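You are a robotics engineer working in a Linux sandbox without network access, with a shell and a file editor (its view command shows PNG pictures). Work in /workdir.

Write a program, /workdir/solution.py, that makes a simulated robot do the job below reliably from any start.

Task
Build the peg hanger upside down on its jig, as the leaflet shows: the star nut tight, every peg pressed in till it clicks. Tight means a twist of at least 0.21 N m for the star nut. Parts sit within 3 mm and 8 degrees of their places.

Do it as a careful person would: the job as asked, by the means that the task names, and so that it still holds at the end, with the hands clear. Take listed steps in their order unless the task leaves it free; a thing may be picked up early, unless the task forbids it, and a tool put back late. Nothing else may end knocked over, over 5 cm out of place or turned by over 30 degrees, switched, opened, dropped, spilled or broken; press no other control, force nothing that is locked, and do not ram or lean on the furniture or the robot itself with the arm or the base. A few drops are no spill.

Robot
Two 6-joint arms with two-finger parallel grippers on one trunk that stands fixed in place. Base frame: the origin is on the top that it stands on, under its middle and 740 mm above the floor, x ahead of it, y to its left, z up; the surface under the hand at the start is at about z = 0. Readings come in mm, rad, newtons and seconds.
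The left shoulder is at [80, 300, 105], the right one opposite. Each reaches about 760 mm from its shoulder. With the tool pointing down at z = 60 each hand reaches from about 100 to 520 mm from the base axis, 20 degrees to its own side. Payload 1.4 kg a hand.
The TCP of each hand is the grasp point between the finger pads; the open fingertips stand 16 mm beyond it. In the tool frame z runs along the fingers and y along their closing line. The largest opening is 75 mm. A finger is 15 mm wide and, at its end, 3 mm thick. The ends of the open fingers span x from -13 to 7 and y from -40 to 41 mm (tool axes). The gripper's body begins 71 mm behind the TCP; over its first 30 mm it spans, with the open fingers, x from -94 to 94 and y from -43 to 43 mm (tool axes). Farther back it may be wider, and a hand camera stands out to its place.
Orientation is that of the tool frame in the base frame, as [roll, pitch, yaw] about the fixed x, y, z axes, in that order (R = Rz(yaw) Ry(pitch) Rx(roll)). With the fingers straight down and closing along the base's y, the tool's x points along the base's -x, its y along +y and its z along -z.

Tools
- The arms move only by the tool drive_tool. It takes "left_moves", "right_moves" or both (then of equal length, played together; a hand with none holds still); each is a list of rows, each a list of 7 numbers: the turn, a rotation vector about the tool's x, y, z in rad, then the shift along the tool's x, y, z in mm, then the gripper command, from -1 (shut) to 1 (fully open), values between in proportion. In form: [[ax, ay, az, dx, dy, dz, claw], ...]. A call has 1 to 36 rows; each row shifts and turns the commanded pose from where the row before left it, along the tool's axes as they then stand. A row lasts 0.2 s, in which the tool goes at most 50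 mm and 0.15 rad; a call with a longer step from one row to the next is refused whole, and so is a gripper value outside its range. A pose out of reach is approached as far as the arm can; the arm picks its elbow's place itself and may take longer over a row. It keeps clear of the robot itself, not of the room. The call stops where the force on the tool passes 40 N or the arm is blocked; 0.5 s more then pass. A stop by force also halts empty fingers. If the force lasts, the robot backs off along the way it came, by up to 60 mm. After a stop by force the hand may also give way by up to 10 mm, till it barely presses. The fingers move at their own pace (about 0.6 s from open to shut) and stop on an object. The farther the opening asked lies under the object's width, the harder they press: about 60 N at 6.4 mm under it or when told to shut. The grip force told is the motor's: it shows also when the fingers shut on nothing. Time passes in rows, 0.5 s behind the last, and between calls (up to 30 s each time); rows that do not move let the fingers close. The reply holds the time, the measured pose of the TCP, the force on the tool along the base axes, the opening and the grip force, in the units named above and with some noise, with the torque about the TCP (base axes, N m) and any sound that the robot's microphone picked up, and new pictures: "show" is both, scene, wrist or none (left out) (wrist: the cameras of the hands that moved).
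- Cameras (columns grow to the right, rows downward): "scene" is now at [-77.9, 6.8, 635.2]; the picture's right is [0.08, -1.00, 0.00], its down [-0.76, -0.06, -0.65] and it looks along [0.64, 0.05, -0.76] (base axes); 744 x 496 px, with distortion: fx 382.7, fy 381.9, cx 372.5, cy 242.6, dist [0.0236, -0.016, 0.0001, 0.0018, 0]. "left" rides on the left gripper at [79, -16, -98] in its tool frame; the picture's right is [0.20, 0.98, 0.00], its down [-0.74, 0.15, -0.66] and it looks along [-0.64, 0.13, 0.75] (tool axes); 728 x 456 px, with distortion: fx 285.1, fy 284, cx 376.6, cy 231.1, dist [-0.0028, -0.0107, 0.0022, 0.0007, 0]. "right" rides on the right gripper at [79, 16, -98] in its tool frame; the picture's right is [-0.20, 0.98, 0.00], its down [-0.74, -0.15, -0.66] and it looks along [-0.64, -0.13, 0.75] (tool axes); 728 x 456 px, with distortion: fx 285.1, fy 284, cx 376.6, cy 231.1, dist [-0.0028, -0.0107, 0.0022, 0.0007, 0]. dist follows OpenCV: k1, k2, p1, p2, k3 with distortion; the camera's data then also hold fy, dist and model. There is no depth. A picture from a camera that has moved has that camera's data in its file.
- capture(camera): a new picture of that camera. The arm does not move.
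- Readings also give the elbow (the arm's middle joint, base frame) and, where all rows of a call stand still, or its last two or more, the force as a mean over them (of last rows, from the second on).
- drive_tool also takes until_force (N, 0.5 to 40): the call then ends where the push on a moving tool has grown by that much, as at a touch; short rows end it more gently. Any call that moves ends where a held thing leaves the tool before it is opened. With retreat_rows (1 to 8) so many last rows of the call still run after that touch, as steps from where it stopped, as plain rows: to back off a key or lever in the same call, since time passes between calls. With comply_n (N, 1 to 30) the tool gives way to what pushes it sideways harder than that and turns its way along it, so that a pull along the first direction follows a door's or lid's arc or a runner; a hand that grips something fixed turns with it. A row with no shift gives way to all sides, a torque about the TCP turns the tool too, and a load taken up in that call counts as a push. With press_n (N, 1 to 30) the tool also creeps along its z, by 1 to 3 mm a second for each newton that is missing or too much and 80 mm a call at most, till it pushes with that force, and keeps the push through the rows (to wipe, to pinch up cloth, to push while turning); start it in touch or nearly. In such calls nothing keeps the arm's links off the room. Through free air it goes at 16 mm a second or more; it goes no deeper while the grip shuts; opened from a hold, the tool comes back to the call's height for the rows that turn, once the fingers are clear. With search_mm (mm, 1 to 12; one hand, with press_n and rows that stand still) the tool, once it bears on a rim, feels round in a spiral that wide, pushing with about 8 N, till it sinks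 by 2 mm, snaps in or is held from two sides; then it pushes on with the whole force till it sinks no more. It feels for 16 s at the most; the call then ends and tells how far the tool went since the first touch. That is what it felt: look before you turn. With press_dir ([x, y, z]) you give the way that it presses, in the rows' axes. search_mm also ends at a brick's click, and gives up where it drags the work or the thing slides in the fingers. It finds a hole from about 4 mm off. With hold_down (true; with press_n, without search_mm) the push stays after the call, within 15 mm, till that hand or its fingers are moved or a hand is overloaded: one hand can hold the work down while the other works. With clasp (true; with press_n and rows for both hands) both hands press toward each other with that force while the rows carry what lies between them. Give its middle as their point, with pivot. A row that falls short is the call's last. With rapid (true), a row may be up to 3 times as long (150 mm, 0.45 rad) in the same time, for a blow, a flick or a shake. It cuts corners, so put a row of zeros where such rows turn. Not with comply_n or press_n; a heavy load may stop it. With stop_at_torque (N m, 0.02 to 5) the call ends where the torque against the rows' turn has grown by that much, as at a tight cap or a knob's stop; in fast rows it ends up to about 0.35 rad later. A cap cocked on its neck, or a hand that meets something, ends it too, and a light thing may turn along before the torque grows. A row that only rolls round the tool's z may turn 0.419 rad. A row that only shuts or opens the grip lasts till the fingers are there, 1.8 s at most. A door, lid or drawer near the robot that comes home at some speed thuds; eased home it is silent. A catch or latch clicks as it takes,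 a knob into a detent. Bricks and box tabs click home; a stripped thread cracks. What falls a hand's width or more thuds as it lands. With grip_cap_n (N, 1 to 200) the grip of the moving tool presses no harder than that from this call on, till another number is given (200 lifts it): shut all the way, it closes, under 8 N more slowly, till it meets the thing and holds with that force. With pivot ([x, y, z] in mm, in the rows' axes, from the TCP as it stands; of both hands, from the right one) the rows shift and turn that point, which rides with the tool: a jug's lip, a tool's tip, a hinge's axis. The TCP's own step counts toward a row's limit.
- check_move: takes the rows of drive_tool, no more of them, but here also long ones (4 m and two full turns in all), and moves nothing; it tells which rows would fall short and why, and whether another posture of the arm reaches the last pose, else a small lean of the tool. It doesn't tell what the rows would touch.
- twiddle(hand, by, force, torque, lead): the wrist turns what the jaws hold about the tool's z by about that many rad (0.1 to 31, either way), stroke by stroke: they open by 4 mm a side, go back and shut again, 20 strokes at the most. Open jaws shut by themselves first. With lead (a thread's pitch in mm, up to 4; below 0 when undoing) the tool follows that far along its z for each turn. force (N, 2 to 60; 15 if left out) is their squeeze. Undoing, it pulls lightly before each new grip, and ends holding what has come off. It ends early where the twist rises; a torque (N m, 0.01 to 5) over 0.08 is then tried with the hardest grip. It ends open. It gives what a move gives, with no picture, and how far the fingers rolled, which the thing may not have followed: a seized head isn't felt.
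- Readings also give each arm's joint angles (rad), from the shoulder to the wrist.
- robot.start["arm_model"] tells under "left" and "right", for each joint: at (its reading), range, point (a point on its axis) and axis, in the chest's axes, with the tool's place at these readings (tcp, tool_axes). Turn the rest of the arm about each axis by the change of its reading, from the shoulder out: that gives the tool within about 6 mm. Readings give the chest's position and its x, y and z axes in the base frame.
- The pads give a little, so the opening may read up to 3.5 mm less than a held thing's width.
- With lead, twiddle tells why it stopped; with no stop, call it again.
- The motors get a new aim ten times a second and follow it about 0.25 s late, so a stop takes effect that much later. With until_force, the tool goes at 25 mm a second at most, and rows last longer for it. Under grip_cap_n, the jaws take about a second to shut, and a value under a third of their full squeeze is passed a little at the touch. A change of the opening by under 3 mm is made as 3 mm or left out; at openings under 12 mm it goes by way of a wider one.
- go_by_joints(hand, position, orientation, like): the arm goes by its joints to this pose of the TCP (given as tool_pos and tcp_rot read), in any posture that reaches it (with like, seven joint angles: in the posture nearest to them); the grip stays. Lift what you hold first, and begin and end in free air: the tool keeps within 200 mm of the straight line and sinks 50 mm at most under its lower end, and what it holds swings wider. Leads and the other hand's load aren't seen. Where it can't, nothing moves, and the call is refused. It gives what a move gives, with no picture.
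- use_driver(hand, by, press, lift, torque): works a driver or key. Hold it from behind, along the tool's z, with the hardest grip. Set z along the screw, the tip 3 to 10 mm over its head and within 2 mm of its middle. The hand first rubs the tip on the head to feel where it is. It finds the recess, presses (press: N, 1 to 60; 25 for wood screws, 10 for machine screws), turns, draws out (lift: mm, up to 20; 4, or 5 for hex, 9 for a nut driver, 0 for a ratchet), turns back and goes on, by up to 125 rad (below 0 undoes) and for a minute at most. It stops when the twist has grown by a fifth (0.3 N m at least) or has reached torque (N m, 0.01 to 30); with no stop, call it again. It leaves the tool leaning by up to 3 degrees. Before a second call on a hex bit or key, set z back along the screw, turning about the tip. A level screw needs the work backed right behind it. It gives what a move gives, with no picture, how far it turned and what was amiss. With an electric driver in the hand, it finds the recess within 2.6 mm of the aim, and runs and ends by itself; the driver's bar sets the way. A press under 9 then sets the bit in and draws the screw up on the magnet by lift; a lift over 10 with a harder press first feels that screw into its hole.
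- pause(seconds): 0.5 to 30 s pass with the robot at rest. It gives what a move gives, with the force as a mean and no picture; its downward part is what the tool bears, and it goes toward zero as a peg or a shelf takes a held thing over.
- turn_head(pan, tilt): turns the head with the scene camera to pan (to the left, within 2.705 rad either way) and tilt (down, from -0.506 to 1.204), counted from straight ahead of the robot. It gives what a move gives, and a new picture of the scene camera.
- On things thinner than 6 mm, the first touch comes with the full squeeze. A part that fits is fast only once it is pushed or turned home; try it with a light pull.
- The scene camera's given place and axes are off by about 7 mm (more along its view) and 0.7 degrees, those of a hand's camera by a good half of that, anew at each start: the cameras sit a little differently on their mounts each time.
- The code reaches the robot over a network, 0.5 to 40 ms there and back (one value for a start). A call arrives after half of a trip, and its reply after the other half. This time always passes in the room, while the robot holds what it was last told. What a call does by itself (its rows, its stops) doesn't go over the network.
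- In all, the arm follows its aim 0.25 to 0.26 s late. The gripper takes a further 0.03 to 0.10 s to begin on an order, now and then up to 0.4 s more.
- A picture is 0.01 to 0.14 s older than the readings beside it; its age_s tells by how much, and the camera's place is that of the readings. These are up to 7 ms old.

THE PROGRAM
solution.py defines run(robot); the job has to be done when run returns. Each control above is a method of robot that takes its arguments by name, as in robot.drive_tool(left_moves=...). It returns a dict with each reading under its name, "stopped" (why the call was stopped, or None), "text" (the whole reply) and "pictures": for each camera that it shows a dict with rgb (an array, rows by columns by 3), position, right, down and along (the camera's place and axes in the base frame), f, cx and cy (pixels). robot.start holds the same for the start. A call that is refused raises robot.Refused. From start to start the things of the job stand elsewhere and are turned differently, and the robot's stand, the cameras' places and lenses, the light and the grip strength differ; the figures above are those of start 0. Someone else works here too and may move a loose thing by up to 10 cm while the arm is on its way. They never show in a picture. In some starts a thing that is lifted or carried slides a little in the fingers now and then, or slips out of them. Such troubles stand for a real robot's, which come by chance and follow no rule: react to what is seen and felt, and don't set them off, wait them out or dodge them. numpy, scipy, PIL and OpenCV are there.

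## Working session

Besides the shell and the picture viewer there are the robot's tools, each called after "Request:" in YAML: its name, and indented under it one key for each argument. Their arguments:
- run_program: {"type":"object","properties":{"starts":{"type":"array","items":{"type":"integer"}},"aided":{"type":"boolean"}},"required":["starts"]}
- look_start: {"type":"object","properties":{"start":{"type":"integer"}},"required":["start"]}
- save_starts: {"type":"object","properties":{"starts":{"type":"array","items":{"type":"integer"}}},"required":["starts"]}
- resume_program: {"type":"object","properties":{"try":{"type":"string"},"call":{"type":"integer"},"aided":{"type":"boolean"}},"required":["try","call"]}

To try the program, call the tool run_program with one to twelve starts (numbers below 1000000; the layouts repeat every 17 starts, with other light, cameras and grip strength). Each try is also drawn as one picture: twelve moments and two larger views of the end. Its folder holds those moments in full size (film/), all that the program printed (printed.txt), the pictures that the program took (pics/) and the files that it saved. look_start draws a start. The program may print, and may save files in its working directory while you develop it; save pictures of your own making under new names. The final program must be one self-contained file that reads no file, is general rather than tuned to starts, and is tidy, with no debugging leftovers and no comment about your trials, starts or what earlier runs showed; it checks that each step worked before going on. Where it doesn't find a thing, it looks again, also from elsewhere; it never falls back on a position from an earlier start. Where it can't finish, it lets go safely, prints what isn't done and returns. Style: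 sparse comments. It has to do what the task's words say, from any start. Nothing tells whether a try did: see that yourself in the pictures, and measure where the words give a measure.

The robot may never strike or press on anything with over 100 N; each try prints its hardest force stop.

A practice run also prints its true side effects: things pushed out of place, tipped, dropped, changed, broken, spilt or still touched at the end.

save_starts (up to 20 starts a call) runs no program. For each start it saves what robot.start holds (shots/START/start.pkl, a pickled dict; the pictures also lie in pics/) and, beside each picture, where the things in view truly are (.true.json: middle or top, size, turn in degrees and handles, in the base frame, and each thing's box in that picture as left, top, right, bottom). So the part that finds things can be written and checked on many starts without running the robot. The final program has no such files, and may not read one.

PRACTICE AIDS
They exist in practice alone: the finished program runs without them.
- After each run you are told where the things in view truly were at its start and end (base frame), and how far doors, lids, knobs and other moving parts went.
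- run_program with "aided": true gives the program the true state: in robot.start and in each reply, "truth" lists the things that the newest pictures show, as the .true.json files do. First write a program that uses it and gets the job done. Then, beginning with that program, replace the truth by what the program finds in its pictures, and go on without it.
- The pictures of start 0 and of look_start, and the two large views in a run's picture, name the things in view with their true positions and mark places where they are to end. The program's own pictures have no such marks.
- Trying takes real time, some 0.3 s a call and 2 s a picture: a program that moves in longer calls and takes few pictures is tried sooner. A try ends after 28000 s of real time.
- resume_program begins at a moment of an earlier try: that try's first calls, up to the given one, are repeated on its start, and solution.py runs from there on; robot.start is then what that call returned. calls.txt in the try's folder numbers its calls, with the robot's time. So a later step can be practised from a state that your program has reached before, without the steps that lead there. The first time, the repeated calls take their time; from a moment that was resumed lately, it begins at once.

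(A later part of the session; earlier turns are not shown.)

```bash
cd /workdir; python3 -c "
import pickle, numpy as np, json,glob
seen={}
for i in range(17):
    for f in glob.glob(f'shots/{i}/pics/*.true.json'):
        j=json.load(open(f))
        for t in j['things']:
            if t['name'] not in seen or 'jig' in t['name'] or 'hub' in t['name']: seen[t['name']]=t; print(i,t)
        if set(j)-{'time_s','things'}: print(j.keys())
"
```

```text
0 {'name': 'hanger arm', 'centre': [262.0, 235.0, 9.0], 'size': [146.0, 16.0, 18.0], 'yaw': 8.0, 'tilt': 0, 'foot_top_z': [0.0, 18.0], 'box': [253, 276, 273, 350]}
0 {'name': 'lock disc', 'centre': [459.0, 315.0, 9.0], 'size': [80.0, 80.0, 18.0], 'yaw': -89.0, 'tilt': 0, 'foot_top_z': [0.0, 18.0], 'box': [234, 217, 272, 246]}
0 {'name': 'large yellow peg', 'centre': [167.0, -239.0, 43.0], 'size': [15.0, 18.0, 75.0], 'yaw': -92.0, 'tilt': 0, 'foot_top_z': [5.0, 80.0], 'box': [531, 367, 555, 391]}
0 {'name': 'small red peg', 'centre': [169.0, -187.0, 34.0], 'size': [15.0, 18.0, 59.0], 'yaw': -92.0, 'tilt': 0, 'foot_top_z': [5.0, 64.0], 'box': [498, 367, 515, 386]}
0 {'name': 'star nut', 'centre': [405.0, -138.0, 17.0], 'size': [33.0, 33.0, 33.0], 'yaw': -66.0, 'tilt': 0, 'foot_top_z': [0.0, 33.0], 'box': [454, 254, 472, 274]}
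0 {'name': 'green peg', 'centre': [217.0, -293.0, 39.0], 'size': [15.0, 18.0, 67.0], 'yaw': -92.0, 'tilt': 0, 'foot_top_z': [5.0, 72.0], 'box': [558, 341, 582, 364]}
0 {'name': 'peg stand', 'centre': [219.0, -241.0, 8.0], 'size': [156.0, 156.0, 15.0], 'yaw': -92.0, 'tilt': 0, 'foot_top_z': [0.0, 15.0], 'box': [480, 310, 589, 412]}
2 {'name': 'hanger hub', 'centre': [320.0, 150.0, 72.0], 'size': [88.0, 88.0, 133.0], 'yaw': -45.0, 'tilt': 0, 'foot_top_z': [6.0, 139.0], 'box': [387, 169, 437, 212]}
2 {'name': 'hanger hub', 'centre': [320.0, 150.0, 72.0], 'size': [88.0, 88.0, 133.0], 'yaw': -45.0, 'tilt': 0, 'foot_top_z': [6.0, 139.0]}
2 {'name': 'hanger hub', 'centre': [320.0, 150.0, 72.0], 'size': [88.0, 88.0, 133.0], 'yaw': -45.0, 'tilt': 0, 'foot_top_z': [6.0, 139.0], 'box': [-19, -25, 113, 75]}
15 {'name': 'hanger hub', 'centre': [332.0, 92.0, 72.0], 'size': [88.0, 88.0, 133.0], 'yaw': -90.0, 'tilt': 0, 'foot_top_z': [6.0, 139.0], 'box': [311, 204, 352, 240]}
15 {'name': 'hanger hub', 'centre': [332.0, 92.0, 72.0], 'size': [88.0, 88.0, 133.0], 'yaw': -90.0, 'tilt': 0, 'foot_top_z': [6.0, 139.0]}
15 {'name': 'hanger hub', 'centre': [332.0, 92.0, 72.0], 'size': [88.0, 88.0, 133.0], 'yaw': -90.0, 'tilt': 0, 'foot_top_z': [6.0, 139.0]}
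16 {'name': 'leaflet', 'centre': [579.0, -139.0, 133.0], 'size': [420.0, 193.0, 265.0], 'yaw': -132.0, 'tilt': 0, 'foot_top_z': [0.0, 265.0], 'box': [378, 32, 579, 242]}
```

View /workdir/runs/002_start16/pics/000_scene.png

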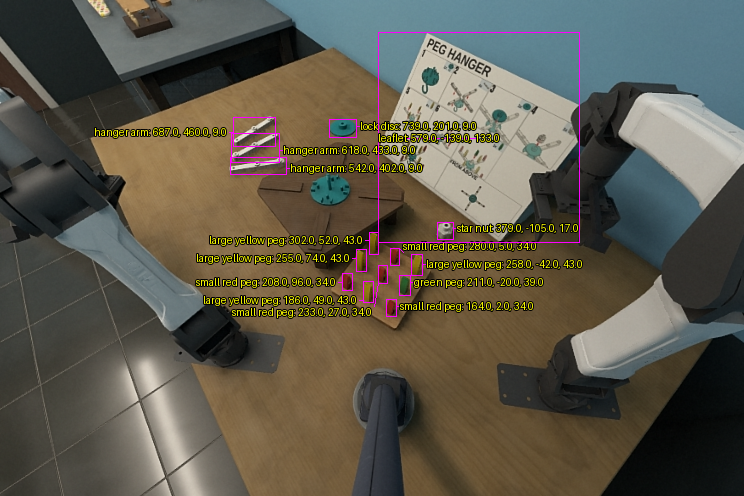

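View /workdir/runs/002_start16/pics/000_right.png

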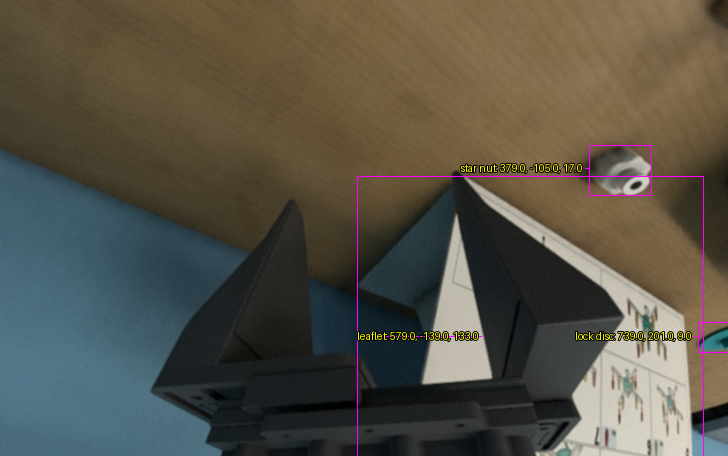

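```bash
mkdir -p /workdir/dev; cd /workdir; cat > dev/base0.py <<'EOF'
import numpy as np, pickle, json, time
from scipy.spatial.transform import Rotation as Rot
import cv2

def pose_of(r, h):
    return np.array(r[h+'_tool_pos'], float), Rot.from_euler('xyz', r[h+'_tcp_rot']).as_matrix()

def down(yaw=0.0, lean=0.0):
    # lean>0: fingers point outward (toward heading yaw)
    return Rot.from_euler('z', yaw).as_matrix() @ Rot.from_euler('y', -lean).as_matrix() @ np.diag([-1., 1, -1])

class Bot:
    def __init__(s, robot):
        s.r = robot; s.last = robot.start; s.log = []
        s.cmd = {h: pose_of(robot.start, h) for h in ('left', 'right')}
        s.claw = {'left': 1., 'right': 1.}
    def call(s, name, **kw):
        r = getattr(s.r, name)(**kw)
        if 'left_tool_pos' in r: s.last = r
        s.log.append((name, kw, {k: v for k, v in r.items()}))
        return r
    def rows(s, h, p, R, step=40, rs=0.12):
        p0, R0 = s.cmd[h]
        rv = Rot.from_matrix(R0.T @ R).as_rotvec()
        n = int(max(1, np.ceil(np.linalg.norm(p-p0)/step), np.ceil(np.linalg.norm(rv)/rs)))
        out = []; Rc = R0
        for i in range(n):
            out.append(list(map(float, rv/n)) + list(map(float, Rc.T @ (p-p0)/n)) + [s.claw[h]])
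            Rc = Rc @ Rot.from_rotvec(rv/n).as_matrix()
        return out
    def move(s, h, p, R=None, step=40, **kw):
        p = np.array(p, float); R = s.cmd[h][1] if R is None else R
        rows = s.rows(h, p, R, step)
        for i in range(0, len(rows), 36):
            r = s.call('drive_tool', **{h+'_moves': rows[i:i+36]}, **kw)
        s.cmd[h] = (p, R)
        pm, Rm = pose_of(r, h)
        print(len(s.log), h, 't', r['t'], 'cmd', p.round(1), 'err', (pm-p).round(1), np.degrees(Rot.from_matrix(Rm@R.T).as_rotvec()).round(2), 'F', r[h+'_force'], r['stopped'])
        return r
    def save(s):
        pickle.dump((s.r.start, s.log), open('log.pkl', 'wb'))
EOF
cat dev/base0.py > solution.py; cat >> solution.py <<'EOF'

def run(robot):
    b = Bot(robot)
    try:
        print([m for m in dir(robot) if not m.startswith('_')])
        print(json.dumps(robot.start.get('truth'), default=str)[:1500])
        r = b.move('left', [390, 296, 260], down(), show='wrist'); print(r['text'])
        r = b.call('drive_tool', left_moves=[[0,0,0,0,0,0,1]]*2); print(r['text'])
        r = b.call('drive_tool', left_moves=[[0,0,0,0,0,0,1]]*2); print(pose_of(r,'left')[0])
        b.move('left', [350, 100, 300], down(-0.5), show='both')
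        b.move('left', [480, 130, 300], down(0,0.5), show='wrist')
        b.move('left', [520, 130, 270], down(0,0.5), show='wrist')
        b.move('left', [520, 30, 270], down(0,0.5), show='wrist')
        b.move('left', [520, 30, 210], down(0,0.5), show='wrist')
        b.move('left', [520, 130, 210], down(0,0.5), show='wrist')
        b.move('left', [380, 60, 240], down(-0.6), show='wrist')
        b.move('left', [350, 60, 185], down(-0.6), show='wrist')
        b.move('left', [300, 80, 185], down(-0.6, -0.45), show='wrist')
        b.move('left', [330, 330, 200], down(0), show='wrist')
        b.move('left', [330, 318, 60], down(0.43), show='wrist')
        b.move('left', [459, 315, 60], down(0), show='wrist')
        b.move('left', [390, 400, 200], down(0), show='wrist')
        b.move('right', [395, -296, 200], down(0), show='wrist')
        b.move('right', [405, -138, 200], down(0.4), show='wrist')
        b.move('right', [405, -138, 60], down(0.4), show='wrist')
        b.move('right', [405, -138, 200], down(0.4))
        b.move('right', [240, -240, 180], down(0), show='wrist')
        b.move('right', [260, -240, 120], down(0), show='wrist')
        b.move('right', [260, -240, 120], down(1.4), show='wrist')
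        r=b.call('check_move', right_moves=[[0,0,0,-400,0,0,1]]); print(r)
    finally:
        b.save()
EOF
```

```text
(no output)
```

Request:
run_program:
  starts: [0]
  aided: true

```text
start 0: the program ran to its end; ended at 30 s after 24 calls; force stops 1, the hardest at 62 N; side effects: hanger yellow3 is still touched; picture: runs/003_start0/film.png
truly, at the start (base frame, mm): hanger arm middle [262.0, 235.0, 9.0], turned 8.0 degrees; hanger arm middle [332.0, 318.0, 9.0], turned 25.0 degrees; hanger arm middle [323.0, 397.0, 9.0], turned -178.0 degrees; hanger arm middle [254.0, 465.0, 9.0], turned -10.0 degrees; lock disc middle [459.0, 315.0, 9.0], turned -89.0 degrees; large yellow peg middle [167.0, -239.0, 43.0], turned -92.0 degrees; small red peg middle [169.0, -187.0, 34.0], turned -92.0 degrees; large yellow peg middle [221.0, -189.0, 43.0], turned -92.0 degrees; small red peg middle [165.0, -290.0, 34.0], turned -92.0 degrees; large yellow peg middle [273.0, -191.0, 43.0], turned -92.0 degrees; small red peg middle [219.0, -241.0, 34.0], turned -92.0 degrees; large yellow peg middle [269.0, -295.0, 43.0], turned -92.0 degrees; small red peg middle [271.0, -243.0, 34.0], turned -92.0 degrees; star nut middle [405.0, -138.0, 17.0], turned -66.0 degrees; green peg middle [217.0, -293.0, 39.0], turned -92.0 degrees; peg stand middle [219.0, -241.0, 8.0], turned -92.0 degrees
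truly, at the end (base frame, mm): hanger arm middle [252.0, 245.0, 9.0], turned 18.0 degrees; hanger arm middle [321.0, 360.0, 9.0], turned 15.0 degrees; hanger arm middle [323.0, 397.0, 9.0], turned -178.0 degrees; hanger arm middle [254.0, 465.0, 9.0], turned -10.0 degrees; lock disc middle [459.0, 315.0, 9.0], turned -89.0 degrees; large yellow peg middle [167.0, -239.0, 43.0], turned -92.0 degrees; small red peg middle [169.0, -187.0, 34.0], turned -92.0 degrees; large yellow peg middle [221.0, -189.0, 43.0], turned -92.0 degrees; small red peg middle [165.0, -290.0, 34.0], turned -92.0 degrees; large yellow peg middle [273.0, -191.0, 43.0], turned -92.0 degrees; small red peg middle [219.0, -241.0, 34.0], turned -92.0 degrees; large yellow peg middle [269.0, -293.0, 43.0], turned -87.0 degrees; small red peg middle [271.0, -243.0, 34.0], turned -92.0 degrees; star nut middle [405.0, -138.0, 17.0], turned -66.0 degrees; green peg middle [217.0, -293.0, 39.0], turned -92.0 degrees; peg stand middle [219.0, -241.0, 8.0], turned -92.0 degrees
xes)', 'right hand would fall short': 'row 1 (row 1: joint 4 at its end (1 is at the shoulder); short by 57.0 mm and 0.0 rad; no clear posture reaches the last pose from here; it does with the tool turned by [0.244, -0.105, 0.0] rad about the base axes)', 'truth': [{'name': 'hanger arm', 'centre': [252.0, 245.0, 9.0], 'size': [146.0, 16.0, 18.0], 'yaw': 18.0, 'tilt': 0, 'foot_top_z': [0.0, 18.0]}, {'name': 'hanger arm', 'centre': [321.0, 360.0, 9.0], 'size': [146.0, 16.0, 18.0], 'yaw': 15.0, 'tilt': 0, 'foot_top_z': [0.0, 18.0]}, {'name': 'hanger arm', 'centre': [323.0, 397.0, 9.0], 'size': [146.0, 16.0, 18.0], 'yaw': -178.0, 'tilt': 0, 'foot_top_z': [0.0, 18.0]}, {'name': 'hanger arm', 'centre': [254.0, 465.0, 9.0], 'size': [146.0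, 16.0, 18.0], 'yaw': -10.0, 'tilt': 0, 'foot_top_z': [0.0, 18.0]}, {'name': 'lock disc', 'centre': [459.0, 315.0, 9.0], 'size': [80.0, 80.0, 18.0], 'yaw': -89.0, 'tilt': 0, 'foot_top_z': [0.0, 18.0]}, {'name': 'large yellow peg', 'centre': [167.0, -239.0, 43.0], 'size': [15.0, 18.0, 75.0], 'yaw': -92.0, 'tilt': 0, 'foot_top_z': [5.0, 80.0]}, {'name': 'small red peg', 'centre': [169.0, -187.0, 34.0], 'size': [15.0, 18.0, 59.0], 'yaw': -92.0, 'tilt': 0, 'foot_top_z': [5.0, 64.0]}, {'name': 'large yellow peg', 'centre': [221.0, -189.0, 43.0], 'size': [15.0, 18.0, 75.0], 'yaw': -92.0, 'tilt': 0, 'foot_top_z': [5.0, 80.0]}, {'name': 'small red peg', 'centre': [165.0, -290.0, 34.0], 'size': [15.0, 18.0, 59.0], 'yaw': -92.0, 'tilt': 0, 'foot_top_z': [5.0, 64.0]}, {'name': 'large yellow peg', 'centre': [273.0, -191.0, 43.0], 'size': [15.0, 18.0, 75.0], 'yaw': -92.0, 'tilt': 0, 'foot_top_z': [5.0, 80.0]}, {'name': 'small red peg', 'centre': [219.0, -241.0, 34.0], 'size': [15.0, 18.0, 59.0], 'yaw': -92.0, 'tilt': 0, 'foot_top_z': [5.0, 64.0]}, {'name': 'large yellow peg', 'centre': [269.0, -293.0, 43.0], 'size': [15.0, 18.0, 75.0], 'yaw': -87.0, 'tilt': 2, 'foot_top_z': [5.0, 81.0]}, {'name': 'small red peg', 'centre': [271.0, -243.0, 34.0], 'size': [15.0, 18.0, 59.0], 'yaw': -92.0, 'tilt': 0, 'foot_top_z': [5.0, 64.0]}, {'name': 'star nut', 'centre': [405.0, -138.0, 17.0], 'size': [33.0, 33.0, 33.0], 'yaw': -66.0, 'tilt': 0, 'foot_top_z': [0.0, 33.0]}, {'name': 'green peg', 'centre': [217.0, -293.0, 39.0], 'size': [15.0, 18.0, 67.0], 'yaw': -92.0, 'tilt': 0, 'foot_top_z': [5.0, 72.0]}, {'name': 'peg stand', 'centre': [219.0, -241.0, 8.0], 'size': [156.0, 156.0, 15.0], 'yaw': -92.0, 'tilt': 0, 'foot_top_z': [0.0, 15.0]}], 'pictures': {}}
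```

```bash
cd /workdir; ls runs/003_start0 runs/003_start0/*/ | head -100; cut -c1-400 runs/003_start0/printed.txt | grep -v "^ *$" | head -100; cat runs/003_start0/calls.txt | cut -c1-150 | head -5
```

```text
runs/003_start0:
calls.txt
film
film.png
log.pkl
pics
printed.txt
solution.py

runs/003_start0/film/:
00_0s.png
01_4s.png
02_4s.png
03_10s.png
04_10s.png
05_16s.png
06_16s.png
07_21s.png
08_21s.png
09_27s.png
10_27s.png
11_30s.png

runs/003_start0/pics/:
000_left.json
000_left.png
000_right.json
000_right.png
000_scene.json
000_scene.png
001_left.json
001_left.png
004_left.json
004_left.png
004_scene.json
004_scene.png
005_left.json
005_left.png
006_left.json
006_left.png
007_left.json
007_left.png
008_left.json
008_left.png
009_left.json
009_left.png
011_left.json
011_left.png
012_left.json
012_left.png
013_left.json
013_left.png
014_left.json
014_left.png
016_left.json
016_left.png
017_left.json
017_left.png
018_left.json
018_left.png
019_right.json
019_right.png
021_right.json
021_right.png
022_right.json
022_right.png
024_right.json
024_right.png
026_right.json
026_right.png
027_right.json
027_right.png
['Refused', 'start']
[{"name": "hanger arm", "centre": [262.0, 235.0, 9.0], "size": [146.0, 16.0, 18.0], "yaw": 8.0, "tilt": 0, "foot_top_z": [0.0, 18.0]}, {"name": "hanger arm", "centre": [332.0, 318.0, 9.0], "size": [146.0, 16.0, 18.0], "yaw": 25.0, "tilt": 0, "foot_top_z": [0.0, 18.0]}, {"name": "hanger arm", "centre": [323.0, 397.0, 9.0], "size": [146.0, 16.0, 18.0], "yaw": -178.0, "tilt": 0, "foot_top_z": [0.0, 1
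1 left t 1.0 cmd [390. 296. 260.] err [   2.5    0.3 -113.6] [-0.2   1.6  -0.09] F [-4.9, 0.5, -3.4] None
t: 1.0
left_tool_pos: [392.5, 296.3, 146.4]
left_tcp_rot: [-3.138, -0.028, 3.14]
left_force: [-4.9, 0.5, -3.4]
left_moment: [-0.02, -0.05, 0.0]
left_finger_gap: 75.0
left_grasp_force: 0.2
left_joint angles: [0.009, 0.449, 0.0, 1.194, 1.527, 1.567, 0.007]
left_elbow: [194.9, 299.0, 342.9]
left hand out of reach, approached as far as the arm can: row 2 (row 2: joint 4 at its end (1 is at the shoulder); short by 37.0 mm and 0.0 rad)
right_tool_pos: [395.7, -296.3, 118.3]
right_tcp_rot: [3.137, -0.045, -3.142]
right_force: [-0.2, -0.1, 0.2]
right_moment: [0.03, 0.03, -0.02]
right_finger_gap: 75.0
right_grasp_force: 0.1
right_joint angles: [0.007, 0.466, 0.0, 1.283, 1.438, 1.566, 0.009]
right_elbow: [199.1, -298.9, 340.9]
left joints allow a turn about the tool's z of: [2.094, -2.094]
chest position: [-0.1, 0.0, 105.0]
chest axes: [[1.0, 0.0, 0.0], [0.0, 1.0, 0.0], [0.0, 0.0, 1.0]]
head pan, tilt: [0.082, 0.869]
t: 1.9
left_tool_pos: [392.6, 296.0, 146.4]
left_tcp_rot: [-3.138, -0.027, 3.14]
left_force: [-1.3, 0.3, -1.7]
left_mean force: [-1.3, 0.23, -1.74]
left_moment: [-0.03, -0.06, 0.01]
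left_finger_gap: 75.0
left_grasp_force: 0.1
left_joint angles: [0.009, 0.449, 0.0, 1.194, 1.525, 1.567, 0.009]
left_elbow: [194.2, 299.0, 343.0]
right_tool_pos: [395.7, -296.3, 118.3]
right_tcp_rot: [3.137, -0.045, -3.142]
right_force: [-0.4, 0.1, 0.7]
right_mean force: [0.14, -0.17, 0.13]
right_moment: [-0.03, 0.02, 0.02]
right_finger_gap: 75.0
right_grasp_force: 0.1
right_joint angles: [0.007, 0.466, 0.0, 1.283, 1.438, 1.566, 0.009]
right_elbow: [199.1, -298.9, 340.9]
left joints allow a turn about the tool's z of: [2.094, -2.094]
chest position: [-0.1, 0.0, 105.0]
chest axes: [[1.0, 0.0, 0.0], [0.0, 1.0, 0.0], [0.0, 0.0, 1.0]]
head pan, tilt: [0.082, 0.869]
[392.6 296.  146.4]
4 left t 3.8 cmd [350. 100. 300.] err [  35.7  163.8 -148.8] [ 0.1   1.24 23.57] F [3.7, -0.1, 2.5] None
5 left t 5.7 cmd [480. 130. 300.] err [   9.4  213.5 -149.8] [-0.11  1.45 23.39] F [9.6, -0.7, 4.2] None
6 left t 6.6 cmd [520. 130. 270.] err [   3.5  231.  -150.2] [1.000e-02 1.590e+00 2.399e+01] F [-5.8, -1.5, -2.0] None
7 left t 7.8 cmd [520.  30. 270.] err [  46.   239.8 -149.7] [-0.22  1.13 23.59] F [-11.1, 1.1, -5.6] None
8 left t 8.7 cmd [520.  30. 210.] err [  50.   238.5 -137.7] [-0.74 -0.1  23.41] F [5.6, -0.5, 5.0] None
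9 left t 9.8 cmd [520. 130. 210.] err [   7.5  230.5 -151.1] [1.000e-02 1.060e+00 2.399e+01] F [6.3, -0.1, 2.0] None
10 left t 11.8 cmd [380.  60. 240.] err [  46.5  180.8 -147.3] [-0.05  0.89 24.15] F [5.1, -0.1, 0.3] None
11 left t 12.8 cmd [350.  60. 185.] err [  57.6  177.2 -137.3] [ 0.21 -1.89 24.67] F [0.0, 4.9, 3.9] None
12 left t 14.2 cmd [300.  80. 185.] err [  79.5  160.6 -131.4] [-1.71 -9.93 25.79] F [0.7, 10.2, 10.7] None
13 left t 16.1 cmd [330. 330. 200.] err [ -61.   136.1 -149. ] [ 0.35  1.85 24.09] F [-5.2, -4.0, -3.5] None
14 left t 17.5 cmd [330. 318.  60.] err [-60.8 144.9 -44.9] [8.300e-01 1.000e-02 1.029e+01] F [0.3, 0.7, 3.2] stopped in row 4 (left hand): the force on the tool passed its limit at 62 N (the readings are from after the stop); the commanded pose is now the measured one
15 left t 18.8 cmd [459. 315.  60.] err [-80.4 163.2 -42.4] [-0.48  4.28 10.29] F [-8.4, -3.9, 1.8] None
16 left t 20.4 cmd [390. 400. 200.] err [-69.3 150.1 -60.9] [ 0.34  1.64 10.51] F [-5.9, -5.9, -4.9] None
17 right t 21.3 cmd [ 395. -296.  200.] err [  0.5   0.8 -55.5] [0.32 1.83 0.09] F [9.5, -0.8, 3.5] None
18 right t 22.3 cmd [ 405. -138.  200.] err [ -8.3 -99.1 -54.5] [  0.15   1.06 -13.95] F [-1.5, -0.2, -1.4] None
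19 right t 23.6 cmd [ 405. -138.   60.] err [ -8.2 -98.2 -44.4] [  0.12   0.75 -14.01] F [4.7, 1.6, 9.1] None
20 right t 25.0 cmd [ 405. -138.  200.] err [ -7.9 -99.2 -56.8] [ -0.08   1.23 -14.06] F [-11.0, -1.8, -5.3] None
21 right t 26.5 cmd [ 240. -240.  180.] err [-24.8 -53.8 -52. ] [ -0.11   0.82 -14.01] F [-1.8, 0.6, 0.0] None
22 right t 27.5 cmd [ 260. -240.  120.] err [-28.6 -58.5 -50.8] [  0.03   0.98 -14.41] F [1.4, 1.1, 2.1] None
23 right t 30.4 cmd [ 260. -240.  120.] err [-27.2 -59.8 -52.5] [  0.19   1.   -14.69] F [5.1, -1.2, 0.2] None
{'stopped': None, 'text': 'right hand would fall short: row 1 (row 1: joint 4 at its end (1 is at the shoulder); short by 57.0 mm and 0.0 rad; no clear posture reaches the last pose from here; it does with the tool turned by [0.244, -0.105, 0.0] rad about the base axes)', 'right hand would fall short': 'row 1 (row 1: joint 4 at its end (1 is at the shoulder); short by 57.0 mm and 0.0 rad; no clear
1 1.0 s drive_tool
2 1.9 s drive_tool
3 2.9 s drive_tool
4 3.8 s drive_tool
5 5.7 s drive_tool
```

View /workdir/runs/003_start0/film.png

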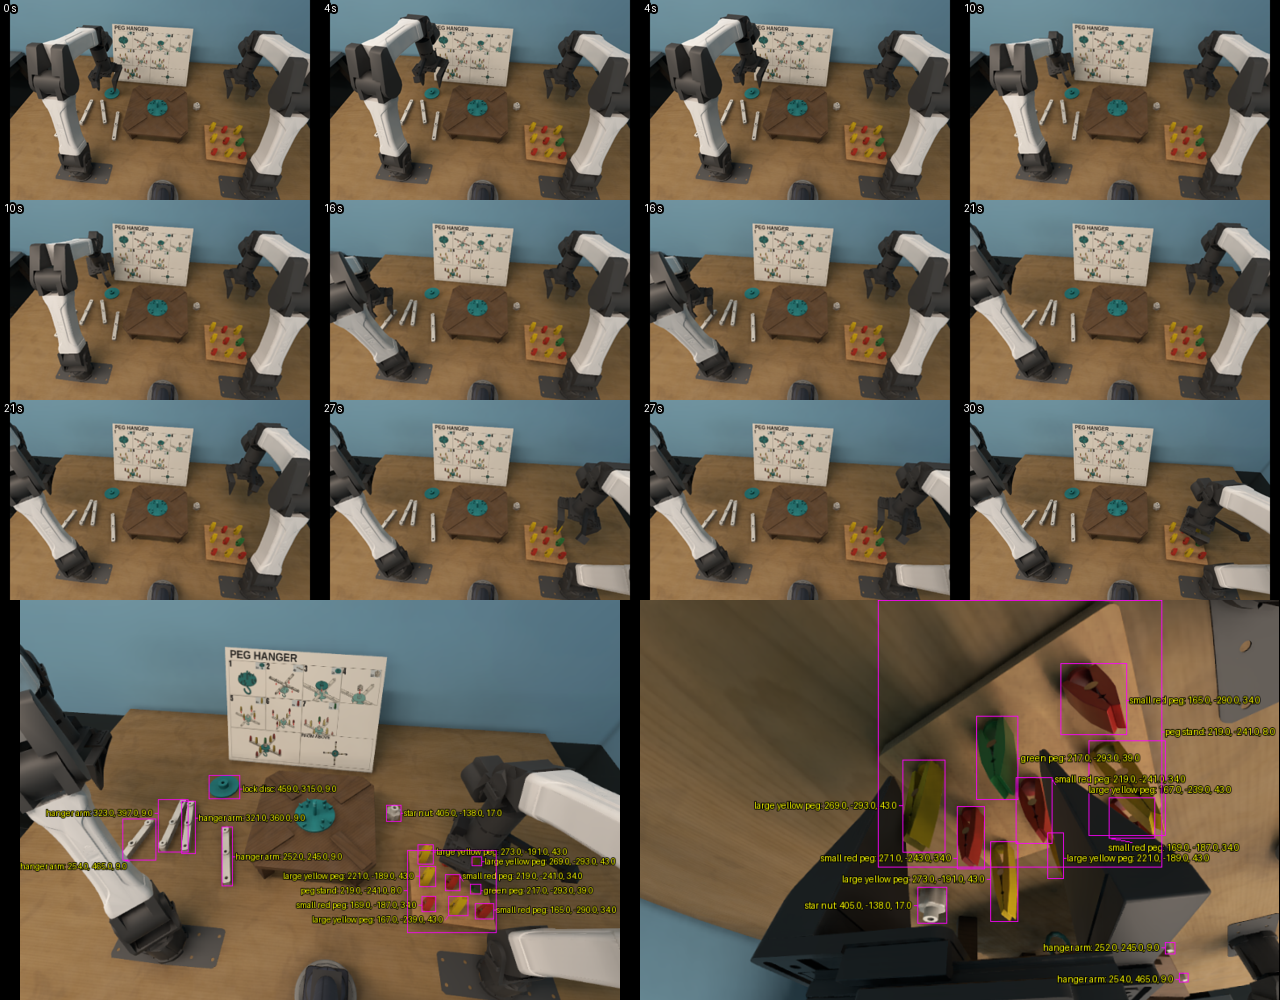

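```bash
cd /workdir; cat > dev/kin0.py <<'EOF'
import numpy as np, pickle
from scipy.spatial.transform import Rotation as Rot
st, log = pickle.load(open('runs/003_start0/log.pkl','rb'))
def fk(m,q):
    R=np.eye(3); t=np.zeros(3)
    for i in range(7):
        a=np.array(m['axis'][i]); 
        if not a.any(): continue
        a=a/np.linalg.norm(a); p=np.array(m['point'][i])
        Ri=Rot.from_rotvec(a*(q[i]-m['at'][i])).as_matrix()
        t=t+R@(p-Ri@p); R=R@Ri
    return R@np.array(m['tcp'])+t+[0,0,105], R@np.array(m['tool_axes']).T
for n,kw,r in log[:-1]:
    for h in ('left','right'):
        if h+'_moves' in kw:
            p,R=fk(st['arm_model'][h], r[h+'_joint angles'])
            Rm=Rot.from_euler('xyz',r[h+'_tcp_rot']).as_matrix()
            print(h,r[h+'_joint angles'],(p-r[h+'_tool_pos']).round(1),np.degrees(Rot.from_matrix(R@Rm.T).as_rotvec()).round(2))
# zero configuration
for i in (0,3,16):
  s=pickle.load(open(f'shots/{i}/start.pkl','rb'))
  for h in ('left','right'):
    m=s['arm_model'][h]
    q=[0,0,0,np.pi/2,np.pi/2,np.pi/2,0]
    R=np.eye(3); t=np.zeros(3); out=[]
    for i in range(7):
        a=np.array(m['axis'][i]); 
        if not a.any(): continue
        a=a/np.linalg.norm(a); p=np.array(m['point'][i])
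        out.append(((R@p+t).round(1).tolist(),(R@a).round(3).tolist()))
        Ri=Rot.from_rotvec(a*(q[i]-m['at'][i])).as_matrix()
        t=t+R@(p-Ri@p); R=R@Ri
    print(h,out, (R@np.array(m['tcp'])+t).round(1), (R@np.array(m['tool_axes']).T).round(3).tolist())
print(log[13][2]['text'])
EOF
python3 dev/kin0.py
```

```text
left [0.009, 0.449, 0.0, 1.194, 1.527, 1.567, 0.007] [-0.1 -0.3 -0.3] [-0.    0.03 -0.03]
left [0.009, 0.449, 0.0, 1.194, 1.525, 1.567, 0.009] [ 0.3 -0.1 -0.4] [ 0.   -0.03  0.09]
left [0.009, 0.449, 0.0, 1.194, 1.525, 1.567, 0.009] [ 0.3 -0.1 -0.4] [ 0.   -0.03  0.09]
left [0.106, 0.424, 0.0, 1.208, 1.531, 1.566, 0.017] [-0.  -0.   0.1] [ 0.01  0.03 -0.03]
left [-0.072, 0.367, 0.0, 1.312, 1.012, 1.724, 0.3] [ 0.1  0.  -0.2] [-0.05  0.03 -0.03]
left [-0.105, 0.51, 0.0, 1.229, 0.951, 1.717, 0.278] [-0.1  0.1 -0.9] [ 0.02  0.01 -0.03]
left [0.096, 0.735, 0.0, 0.859, 1.122, 1.798, 0.457] [ 0.1  0.1 -0.4] [ 0.06  0.08 -0.06]
left [0.096, 0.696, 0.0, 1.121, 0.874, 1.794, 0.457] [0.  0.3 0.1] [-0.02 -0.02  0.02]
left [-0.101, 0.531, 0.0, 1.44, 0.712, 1.719, 0.281] [-0.  -0.6 -0.6] [-0.02  0.1  -0.06]
left [0.161, 0.588, 0.0, 1.192, 1.375, 1.566, -0.017] [ 0.  -0.4  0.1] [ 0.08 -0.05  0.03]
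left [0.185, 0.483, 0.0, 1.524, 1.105, 1.587, 0.014] [-0.1 -0.1  0.5] [ 0.   -0.05 -0.08]
left [0.188, 0.672, 0.0, 1.295, 1.454, 1.593, 0.051] [ 0.   0.1 -0. ] [ 0.   -0.06  0.03]
left [-0.627, 0.209, 0.0, 1.897, 1.063, 1.588, -0.206] [-0.2 -0.2  0.1] [-0.08 -0.01  0.02]
left [-0.648, 0.225, 0.0, 2.023, 0.887, 1.583, -0.038] [-0.1 -0.   0. ] [-0.04  0.04  0.02]
left [-0.468, 0.649, 0.0, 1.407, 1.157, 1.59, -0.286] [0.2 0.4 0.2] [ 0.   -0.06  0.09]
left [-0.696, 0.539, 0.0, 1.087, 1.536, 1.592, -0.511] [-0.3  0.  -0.1] [-0.01  0.01  0.07]
right [0.01, 0.466, 0.0, 1.176, 1.531, 1.566, 0.009] [ 0.3 -0.2 -0. ] [-0.06 -0.03 -0.04]
right [0.178, 0.483, 0.0, 1.143, 1.532, 1.562, 0.023] [0.1 0.3 0.2] [ 0.05 -0.02 -0.1 ]
right [0.182, 0.517, 0.0, 1.614, 1.023, 1.566, 0.024] [ 0.2  0.1 -0.2] [-0.06  0.02  0.13]
right [0.178, 0.487, 0.0, 1.148, 1.527, 1.566, 0.023] [ 0.2 -0.2 -0.1] [-0.01 -0.03  0.02]
right [-0.023, -0.271, 0.0, 2.049, 1.379, 1.571, 0.222] [-0.2 -0.1  0. ] [ 0.02  0.05 -0.03]
right [-0.045, -0.182, 0.0, 2.217, 1.124, 1.571, 0.206] [-0.2 -0.2 -0.2] [-0.12  0.03  0.03]
right [0.201, -0.258, 0.0, 2.281, 1.136, 1.562, -0.942] [-0.3  0.2 -0.5] [-0.01  0.11 -0.04]
left [([60.0, 300.0, -40.9], [0.0, 0.0, -1.0]), ([80.0, 299.9, 0.0], [0.0, 1.0, 0.0]), ([80.0, 300.0, 264.1], [0.0, 1.0, -0.0]), ([324.9, 299.9, 324.0], [0.0, 1.0, -0.0]), ([364.5, 300.0, 250.0], [1.0, -0.0, -0.0]), ([324.9, 299.9, 214.8], [0.0, 0.0, 1.0])] [280.9 300.   83.7] [[-1.0, 0.0, -0.0], [0.0, 1.0, -0.0], [0.0, -0.0, -1.0]]
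right [([60.0, -300.0, -40.9], [0.0, 0.0, 1.0]), ([80.0, -299.9, 0.0], [0.0, 1.0, 0.0]), ([80.0, -300.0, 264.0], [0.0, 1.0, -0.0]), ([325.0, -300.0, 324.0], [0.0, 1.0, -0.0]), ([364.5, -300.0, 250.0], [-1.0, 0.0, 0.0]), ([325.0, -300.0, 214.7], [0.0, 0.0, -1.0])] [ 281.  -300.    83.7] [[-1.0, 0.0, 0.0], [0.0, 1.0, 0.0], [-0.0, 0.0, -1.0]]
left [([60.0, 300.0, -40.9], [0.0, 0.0, -1.0]), ([80.0, 299.9, 0.0], [-0.0, 1.0, 0.0]), ([79.9, 300.0, 264.1], [-0.0, 1.0, -0.0]), ([325.0, 299.9, 324.0], [-0.0, 1.0, -0.0]), ([364.5, 300.0, 250.0], [1.0, 0.0, -0.0]), ([324.9, 300.0, 214.7], [0.0, -0.0, 1.0])] [281.  300.   83.7] [[-1.0, 0.0, -0.0], [0.0, 1.0, 0.0], [0.0, 0.0, -1.0]]
right [([60.0, -300.0, -40.9], [0.0, 0.0, 1.0]), ([80.0, -300.0, -0.0], [-0.0, 1.0, 0.0]), ([80.0, -300.0, 264.0], [-0.0, 1.0, 0.0]), ([324.9, -300.0, 324.1], [-0.0, 1.0, -0.0]), ([364.5, -300.0, 250.1], [-1.0, -0.0, -0.0]), ([325.0, -300.0, 214.7], [0.0, -0.0, -1.0])] [ 281.  -300.    83.7] [[-1.0, -0.0, 0.0], [-0.0, 1.0, -0.0], [-0.0, -0.0, -1.0]]
left [([60.0, 300.0, -40.9], [0.0, 0.0, -1.0]), ([80.0, 300.0, 0.0], [0.0, 1.0, 0.0]), ([80.0, 300.0, 264.1], [0.0, 1.0, -0.0]), ([325.0, 300.0, 324.0], [0.0, 1.0, -0.0]), ([364.5, 300.0, 250.0], [1.0, -0.0, 0.0]), ([325.0, 300.0, 214.7], [-0.0, 0.0, 1.0])] [281.  300.   83.7] [[-1.0, 0.0, 0.0], [0.0, 1.0, -0.0], [0.0, -0.0, -1.0]]
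right [([60.0, -300.0, -40.9], [0.0, 0.0, 1.0]), ([80.0, -300.0, 0.0], [0.0, 1.0, 0.0]), ([80.0, -299.9, 264.1], [0.0, 1.0, -0.0]), ([325.0, -300.0, 324.0], [0.0, 1.0, -0.0]), ([364.5, -300.0, 250.0], [-1.0, 0.0, -0.0]), ([325.0, -300.0, 214.8], [-0.0, -0.0, -1.0])] [ 281.  -300.    83.7] [[-1.0, 0.0, -0.0], [0.0, 1.0, -0.0], [0.0, 0.0, -1.0]]
t: 17.5
left_tool_pos: [269.2, 462.9, 15.1]
left_tcp_rot: [3.129, 0.007, -2.532]
left_force: [0.3, 0.7, 3.2]
left_moment: [0.1, -0.24, 0.13]
left_finger_gap: 74.5
left_grasp_force: 0.1
left_joint angles: [-0.648, 0.225, 0.0, 2.023, 0.887, 1.583, -0.038]
left_elbow: [123.1, 346.9, 361.9]
right_tool_pos: [395.7, -296.2, 118.3]
right_tcp_rot: [3.137, -0.045, -3.142]
right_force: [0.6, -0.1, -0.3]
right_moment: [0.02, 0.01, -0.02]
right_finger_gap: 75.0
right_grasp_force: 0.1
right_joint angles: [0.007, 0.466, 0.0, 1.283, 1.438, 1.566, 0.009]
right_elbow: [199.1, -298.9, 340.9]
left joints allow a turn about the tool's z of: [2.094, -2.094]
chest position: [-0.1, 0.0, 105.0]
chest axes: [[1.0, 0.0, 0.0], [0.0, 1.0, 0.0001], [0.0, -0.0001, 1.0]]
head pan, tilt: [0.082, 0.869]
stops so far: 1, the hardest at 62 N
stopped in row 4 (left hand): the force on the tool passed its limit at 62 N (the readings are from after the stop); the commanded pose is now the measured one
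```

```bash
cd /workdir; cat > dev/kin.py <<'EOF'
import numpy as np
from scipy.spatial.transform import Rotation as Rot

BASE = {'left': np.array([60., 300, 0]), 'right': np.array([60., -300, 0])}
SIDE = {'left': 1., 'right': -1.}
FLIP = np.diag([-1., 1, -1])
LO = np.array([-2.55, -1.5359, -1.5359, -3.1067, -1.5359, -2.0595])
HI = np.array([2.55, 2.0595, 1.4835, -0.0349, 1.5359, 2.0595])

def rx(a):
    c, s = np.cos(a), np.sin(a); return np.array([[1, 0, 0], [0, c, -s], [0, s, c]])
def ry(a):
    c, s = np.cos(a), np.sin(a); return np.array([[c, 0, s], [0, 1, 0], [-s, 0, c]])
def rz(a):
    c, s = np.cos(a), np.sin(a); return np.array([[c, -s, 0], [s, c, 0], [0, 0, 1]])

def joints_of(r, h):
    q, s = r[h+'_joint angles'], SIDE[h]
    return np.array([-s*q[0], q[1], q[3]-np.pi/2, q[4]-np.pi/2, s*(q[5]-np.pi/2), s*q[6]])

def fk(h, q):
    R = rz(q[0]); p = BASE[h] + R @ [20, 0, 105]
    R = R @ ry(q[1]); p = p + R @ [0, 0, 264]
    R = R @ ry(q[2]); p = p + R @ [245, 0, 60]
    R = R @ ry(q[3]); p = p + R @ [0, 0, -74]
    R = R @ rx(q[4]) @ rz(q[5])
    return p + R @ [-44, 0, -166.3], R @ FLIP

def ik(h, p, R):
    w = p - R @ [44, 0, 166.3] - BASE[h]
    a = np.arctan2(w[1], w[0])
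    M = rz(-a) @ R @ FLIP
    q5 = np.arcsin(np.clip(-M[1, 2], -1, 1))
    phi = np.arctan2(M[0, 2], M[2, 2])
    q6 = np.arctan2(M[1, 0], M[1, 1])
    x = np.hypot(w[0], w[1]) - 20 + 74*np.sin(phi); z = w[2] - 105 + 74*np.cos(phi)
    l1, l2 = 264., np.hypot(245, 60)
    d2 = x*x + z*z
    c = (d2 - l1*l1 - l2*l2) / (2*l1*l2)
    if abs(c) > 1: return None
    e = np.arccos(c)
    q2 = np.arctan2(x, z) - np.arctan2(l2*np.sin(e), l1 + l2*c)
    q3 = e - np.arctan2(245, 60)
    return np.array([a, q2, q3, phi-q2-q3, q5, q6])

def margin(q):
    if q is None: return -1.
    return min(np.min(q-LO), np.min(HI-q), q[2]+np.arctan2(245, 60)-0.25)

def down(yaw=0.0, lean=0.0):
    return rz(yaw) @ ry(-lean) @ FLIP
EOF
cat > /tmp/t.py <<'EOF'
import sys; sys.path.insert(0,'dev')
from kin import *
import pickle
st, log = pickle.load(open('runs/003_start0/log.pkl','rb'))
for n,kw,r in log[5:-1:4]:
    for h in ('left','right'):
        q=joints_of(r,h); p,R=fk(h,q); Rm=Rot.from_euler('xyz',r[h+'_tcp_rot']).as_matrix()
        print((p-r[h+'_tool_pos']).round(1),np.degrees(Rot.from_matrix(R@Rm.T).as_rotvec()).round(2), (ik(h,np.array(r[h+'_tool_pos']),Rm)-q).round(4))
for roll in (0,):
  for z in (10,50,100,125,150,175,200,225,250,300):
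    s=f'z{z:4d}: '
    for r in range(150,751,50):
        ok=[l for l in range(-40,121,2) if margin(ik('left',np.array([60+r,300,z]),down(0,np.radians(l))@rz(roll)))>0.06]
        s+=f'{r}:[{ok[0]:3d},{ok[-1]:3d}] ' if ok else f'{r}:[   -   ] '
    print(s)
print('vertical max z by roll')
for r in range(200,540,25):
    print(r,[max([z for z in range(0,250,2) if margin(ik('left',np.array([60+r,300,z]),down(np.radians(y))))>0.03] or [-1]) for y in (0,30,60,90,105)])
EOF
python3 /tmp/t.py
```

```text
[-0.1  0.2 -0.9] [ 0.02  0.01 -0.03] [-0.0003  0.0007 -0.0047  0.0041 -0.      0.0009]
[-0.2 -0.2  0.1] [-0.01  0.03 -0.09] [ 0.0005  0.0004 -0.0002 -0.0006  0.0002  0.0011]
[ 0.  -0.4  0.1] [ 0.08 -0.05  0.03] [ 0.0014  0.0003 -0.0001  0.0004 -0.0015 -0.002 ]
[-0.2 -0.   0.1] [-0.01  0.03  0.09] [-0.0001  0.0004 -0.0002 -0.0006  0.0002 -0.0014]
[-0.1  0.  -0.1] [-0.04  0.04  0.02] [-0.0004 -0.0007  0.0004 -0.0006  0.0001  0.    ]
[-0.2 -0.3  0.1] [-0.01  0.03 -0.09] [ 0.0008  0.0004 -0.0002 -0.0006  0.0002  0.0008]
[-0.2 -0.  -0.2] [-0.03  0.03  0.08] [-0.0004  0.0001 -0.0011  0.0003  0.     -0.0009]
[0.1 0.2 0.2] [ 0.05 -0.02 -0.09] [ 0.0001 -0.0002  0.001  -0.0004 -0.0008  0.0015]
[-0.  -0.2 -0.1] [-0.03  0.03  0.02] [ 0.0002  0.     -0.0006 -0.0001  0.     -0.0006]
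[-0.3 -0.2 -0.1] [-0.12  0.03  0.03] [-0.0006  0.0005 -0.0008 -0.0001  0.0021  0.0001]
z  10: 150:[-40, 48] 200:[-40, 48] 250:[-34, 54] 300:[-26, 62] 350:[-18, 76] 400:[-10, 78] 450:[ -2, 82] 500:[ 10, 86] 550:[ 22, 92] 600:[ 32, 96] 650:[ 44,104] 700:[ 58,116] 750:[ 76,110] 
z  50: 150:[-40, 52] 200:[-34, 60] 250:[-26, 62] 300:[-20, 68] 350:[-14, 82] 400:[ -6, 84] 450:[  2, 88] 500:[ 12, 90] 550:[ 24, 94] 600:[ 36,100] 650:[ 46,106] 700:[ 60,118] 750:[ 76,116] 
z 100: 150:[-22, 56] 200:[-20, 68] 250:[-16, 74] 300:[-10, 78] 350:[ -6, 88] 400:[  2, 92] 450:[  8, 94] 500:[ 18, 96] 550:[ 28,100] 600:[ 40,104] 650:[ 50,110] 700:[ 62,120] 750:[ 80,120] 
z 125: 150:[-12, 60] 200:[-12, 72] 250:[-10, 80] 300:[ -6, 82] 350:[  0, 92] 400:[  4, 96] 450:[ 12, 98] 500:[ 22,100] 550:[ 32,102] 600:[ 42,108] 650:[ 52,114] 700:[ 66,120] 750:[ 82,120] 
z 150: 150:[  0, 64] 200:[ -4, 74] 250:[ -2, 86] 300:[  0, 88] 350:[  4, 98] 400:[  8,100] 450:[ 16,100] 500:[ 24,102] 550:[ 34,106] 600:[ 44,110] 650:[ 56,116] 700:[ 68,120] 750:[ 84,120] 
z 175: 150:[  8, 68] 200:[  4, 78] 250:[  4, 92] 300:[  6, 94] 350:[  8,104] 400:[ 14,104] 450:[ 18,104] 500:[ 28,106] 550:[ 38,108] 600:[ 48,112] 650:[ 58,118] 700:[ 70,120] 750:[ 88,120] 
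z 200: 150:[ 18, 72] 200:[ 12, 82] 250:[ 10, 98] 300:[ 10,100] 350:[ 14,108] 400:[ 18,106] 450:[ 22,108] 500:[ 32,108] 550:[ 42,112] 600:[ 50,116] 650:[ 62,120] 700:[ 74,120] 750:[ 90,120] 
z 225: 150:[ 24, 74] 200:[ 18, 86] 250:[ 16,104] 300:[ 16,106] 350:[ 18,112] 400:[ 22,110] 450:[ 26,110] 500:[ 36,112] 550:[ 46,114] 600:[ 54,118] 650:[ 64,120] 700:[ 76,120] 750:[ 94,120] 
z 250: 150:[ 32, 74] 200:[ 24, 92] 250:[ 22,110] 300:[ 22,112] 350:[ 24,116] 400:[ 26,114] 450:[ 32,114] 500:[ 40,116] 550:[ 48,118] 600:[ 58,120] 650:[ 68,120] 700:[ 80,120] 750:[100,120] 
z 300: 150:[ 42, 74] 200:[ 36,102] 250:[ 34,120] 300:[ 32,120] 350:[ 32,120] 400:[ 36,120] 450:[ 42,120] 500:[ 50,120] 550:[ 56,120] 600:[ 66,120] 650:[ 76,120] 700:[ 88,120] 750:[   -   ] 
vertical max z by roll
200 [170, 170, 168, 164, 160]
225 [172, 172, 172, 168, 166]
250 [170, 170, 172, 172, 170]
275 [166, 168, 170, 172, 172]
300 [160, 162, 166, 170, 170]
325 [152, 154, 160, 164, 168]
350 [140, 142, 150, 158, 162]
375 [124, 128, 138, 148, 152]
400 [104, 110, 122, 136, 142]
425 [80, 86, 100, 118, 126]
450 [44, 54, 74, 98, 108]
475 [-1, -1, 38, 70, 84]
500 [-1, -1, -1, 30, 50]
525 [-1, -1, -1, -1, -1]
```

```bash
cd /workdir; cat > dev/base0.py <<'EOF'
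import pickle, json, time
import cv2

def pose_of(r, h):
    return np.array(r[h+'_tool_pos'], float), Rot.from_euler('xyz', r[h+'_tcp_rot']).as_matrix()

def rotvec(R): return Rot.from_matrix(R).as_rotvec()

class Bot:
    def __init__(s, robot):
        s.r = robot; s.last = robot.start; s.log = []
        s.cmd = {h: pose_of(robot.start, h) for h in ('left', 'right')}
        s.claw = {'left': 1., 'right': 1.}
    def call(s, name, **kw):
        r = getattr(s.r, name)(**kw)
        if 'left_tool_pos' in r: s.last = r
        s.log.append((name, kw, {k: v for k, v in r.items()}))
        return r
    def play(s, h, poses, **kw):
        p0, R0 = s.cmd[h]; rows = []
        for p, R in poses:
            rows.append([*map(float, rotvec(R0.T@R)), *map(float, R0.T@(p-p0)), s.claw[h]]); p0, R0 = p, R
        for i in range(0, len(rows), 36):
            r = s.call('drive_tool', **{h+'_moves': rows[i:i+36]}, **kw)
        s.cmd[h] = (p, R)
        pm, Rm = pose_of(r, h)
        qc = ik(h, p, R); qm = ik(h, pm, Rm)
        print(len(s.log), h, 't', r['t'], 'cmd', p.round(1), 'err', (pm-p).round(1), 'dq', ((qm-qc)*1000).round(0), 'F', r[h+'_force'], r['stopped'], 'reach' if 'out of reach' in r['text'] else '')
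        if r['stopped'] or 'out of reach' in r['text']: s.cmd[h] = (pm, Rm)
        return r
    def line(s, h, p, R=None, step=30, rs=0.1, still=0, **kw):
        p0, R0 = s.cmd[h]; p = np.array(p, float); R = R0 if R is None else R
        rv = rotvec(R0.T @ R)
        n = int(max(1, np.ceil(np.linalg.norm(p-p0)/step), np.ceil(np.linalg.norm(rv)/rs)))
        poses = [(p0+(p-p0)*i/n, R0@Rot.from_rotvec(rv*i/n).as_matrix()) for i in range(1, n+1)]
        m = min(margin(ik(h, *x)) for x in poses)
        if m < 0.01: print('UNREACHABLE', h, p, m); return
        return s.play(h, poses+[poses[-1]]*still, **kw)
    def rad(s, h, p, lean, dyaw=0):
        d = np.array(p)-BASE[h]
        return down(np.arctan2(d[1], d[0])+np.radians(dyaw), np.radians(lean))
    def go(s, h, p, lean, dyaw=0, **kw):
        return s.line(h, p, s.rad(h, p, lean, dyaw), **kw)
    def save(s):
        pickle.dump((s.r.start, s.log), open('log.pkl', 'wb'))
EOF
cat dev/kin.py dev/base0.py > solution.py; cat >> solution.py <<'EOF'

def run(robot):
    b = Bot(robot); W=dict(show='wrist', still=2)
    try:
        b.go('left', [390, 296, 230], 35, **W)
        b.go('left', [380, 100, 260], 40, **W)
        b.line('left', [500, 150, 270], down(-0.2,1.0), **W)
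        b.line('left', [560, 200, 230], down(-0.0,1.0), **W)
        b.line('left', [560, 100, 230], down(-0.2,1.0), **W)
        b.line('left', [560, 10, 230], down(-0.2,1.0), **W)
        b.line('left', [530, 10, 180], down(-0.2,0.9), **W)
        b.line('left', [530, 100, 180], down(-0.2,0.9), **W)
        b.line('left', [530, 190, 180], down(-0.2,0.9), **W)
        b.go('left', [350, 70, 220], 30, **W)
        b.go('left', [340, 60, 180], 20, **W)
        b.go('left', [340, 60, 170], 45, **W)
        b.go('left', [340, 60, 170], 30, 50, **W)
        b.go('left', [330, 330, 200], 20, **W)
        b.line('left', [332, 318, 60], down(0.43, 0.3), **W)
        b.line('left', [332, 318, 40], down(0.43, 0.7), **W)
        b.line('left', [332, 318, 50], down(1.5, 0.3), **W)
        b.line('left', [459, 315, 60], down(0, 0.3), **W)
        b.line('left', [459, 315, 50], down(0, 0.8), **W)
        b.go('left', [350, 400, 200], 25, **W)
        b.go('right', [395, -296, 170], 25, **W)
        b.go('right', [405, -138, 150], 25)
        b.go('right', [405, -138, 55], 20, **W)
        b.go('right', [405, -138, 50], 60, **W)
        b.go('right', [405, -138, 150], 25)
        b.go('right', [240, -240, 170], 15, **W)
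        b.go('right', [260, -240, 120], 25, **W)
        b.line('right', [270, -240, 120], down(1.3,0.5), **W)
        b.line('right', [270, -240, 120], down(-1.0,0.5), **W)
        b.go('right', [350, -300, 170], 25)
        p=b.cmd['right'][0].copy()
        for d in [(1,0,0)]*8+[(-1,0,0)]*10+[(0,1,0)]*8+[(0,-1,0)]*10+[(0,0,1)]*8+[(0,0,-1)]*10:
            p=p+np.array(d)*1.5
            b.line('right', p, still=1)
    finally:
        b.save()
EOF
```

```text
(no output)
```

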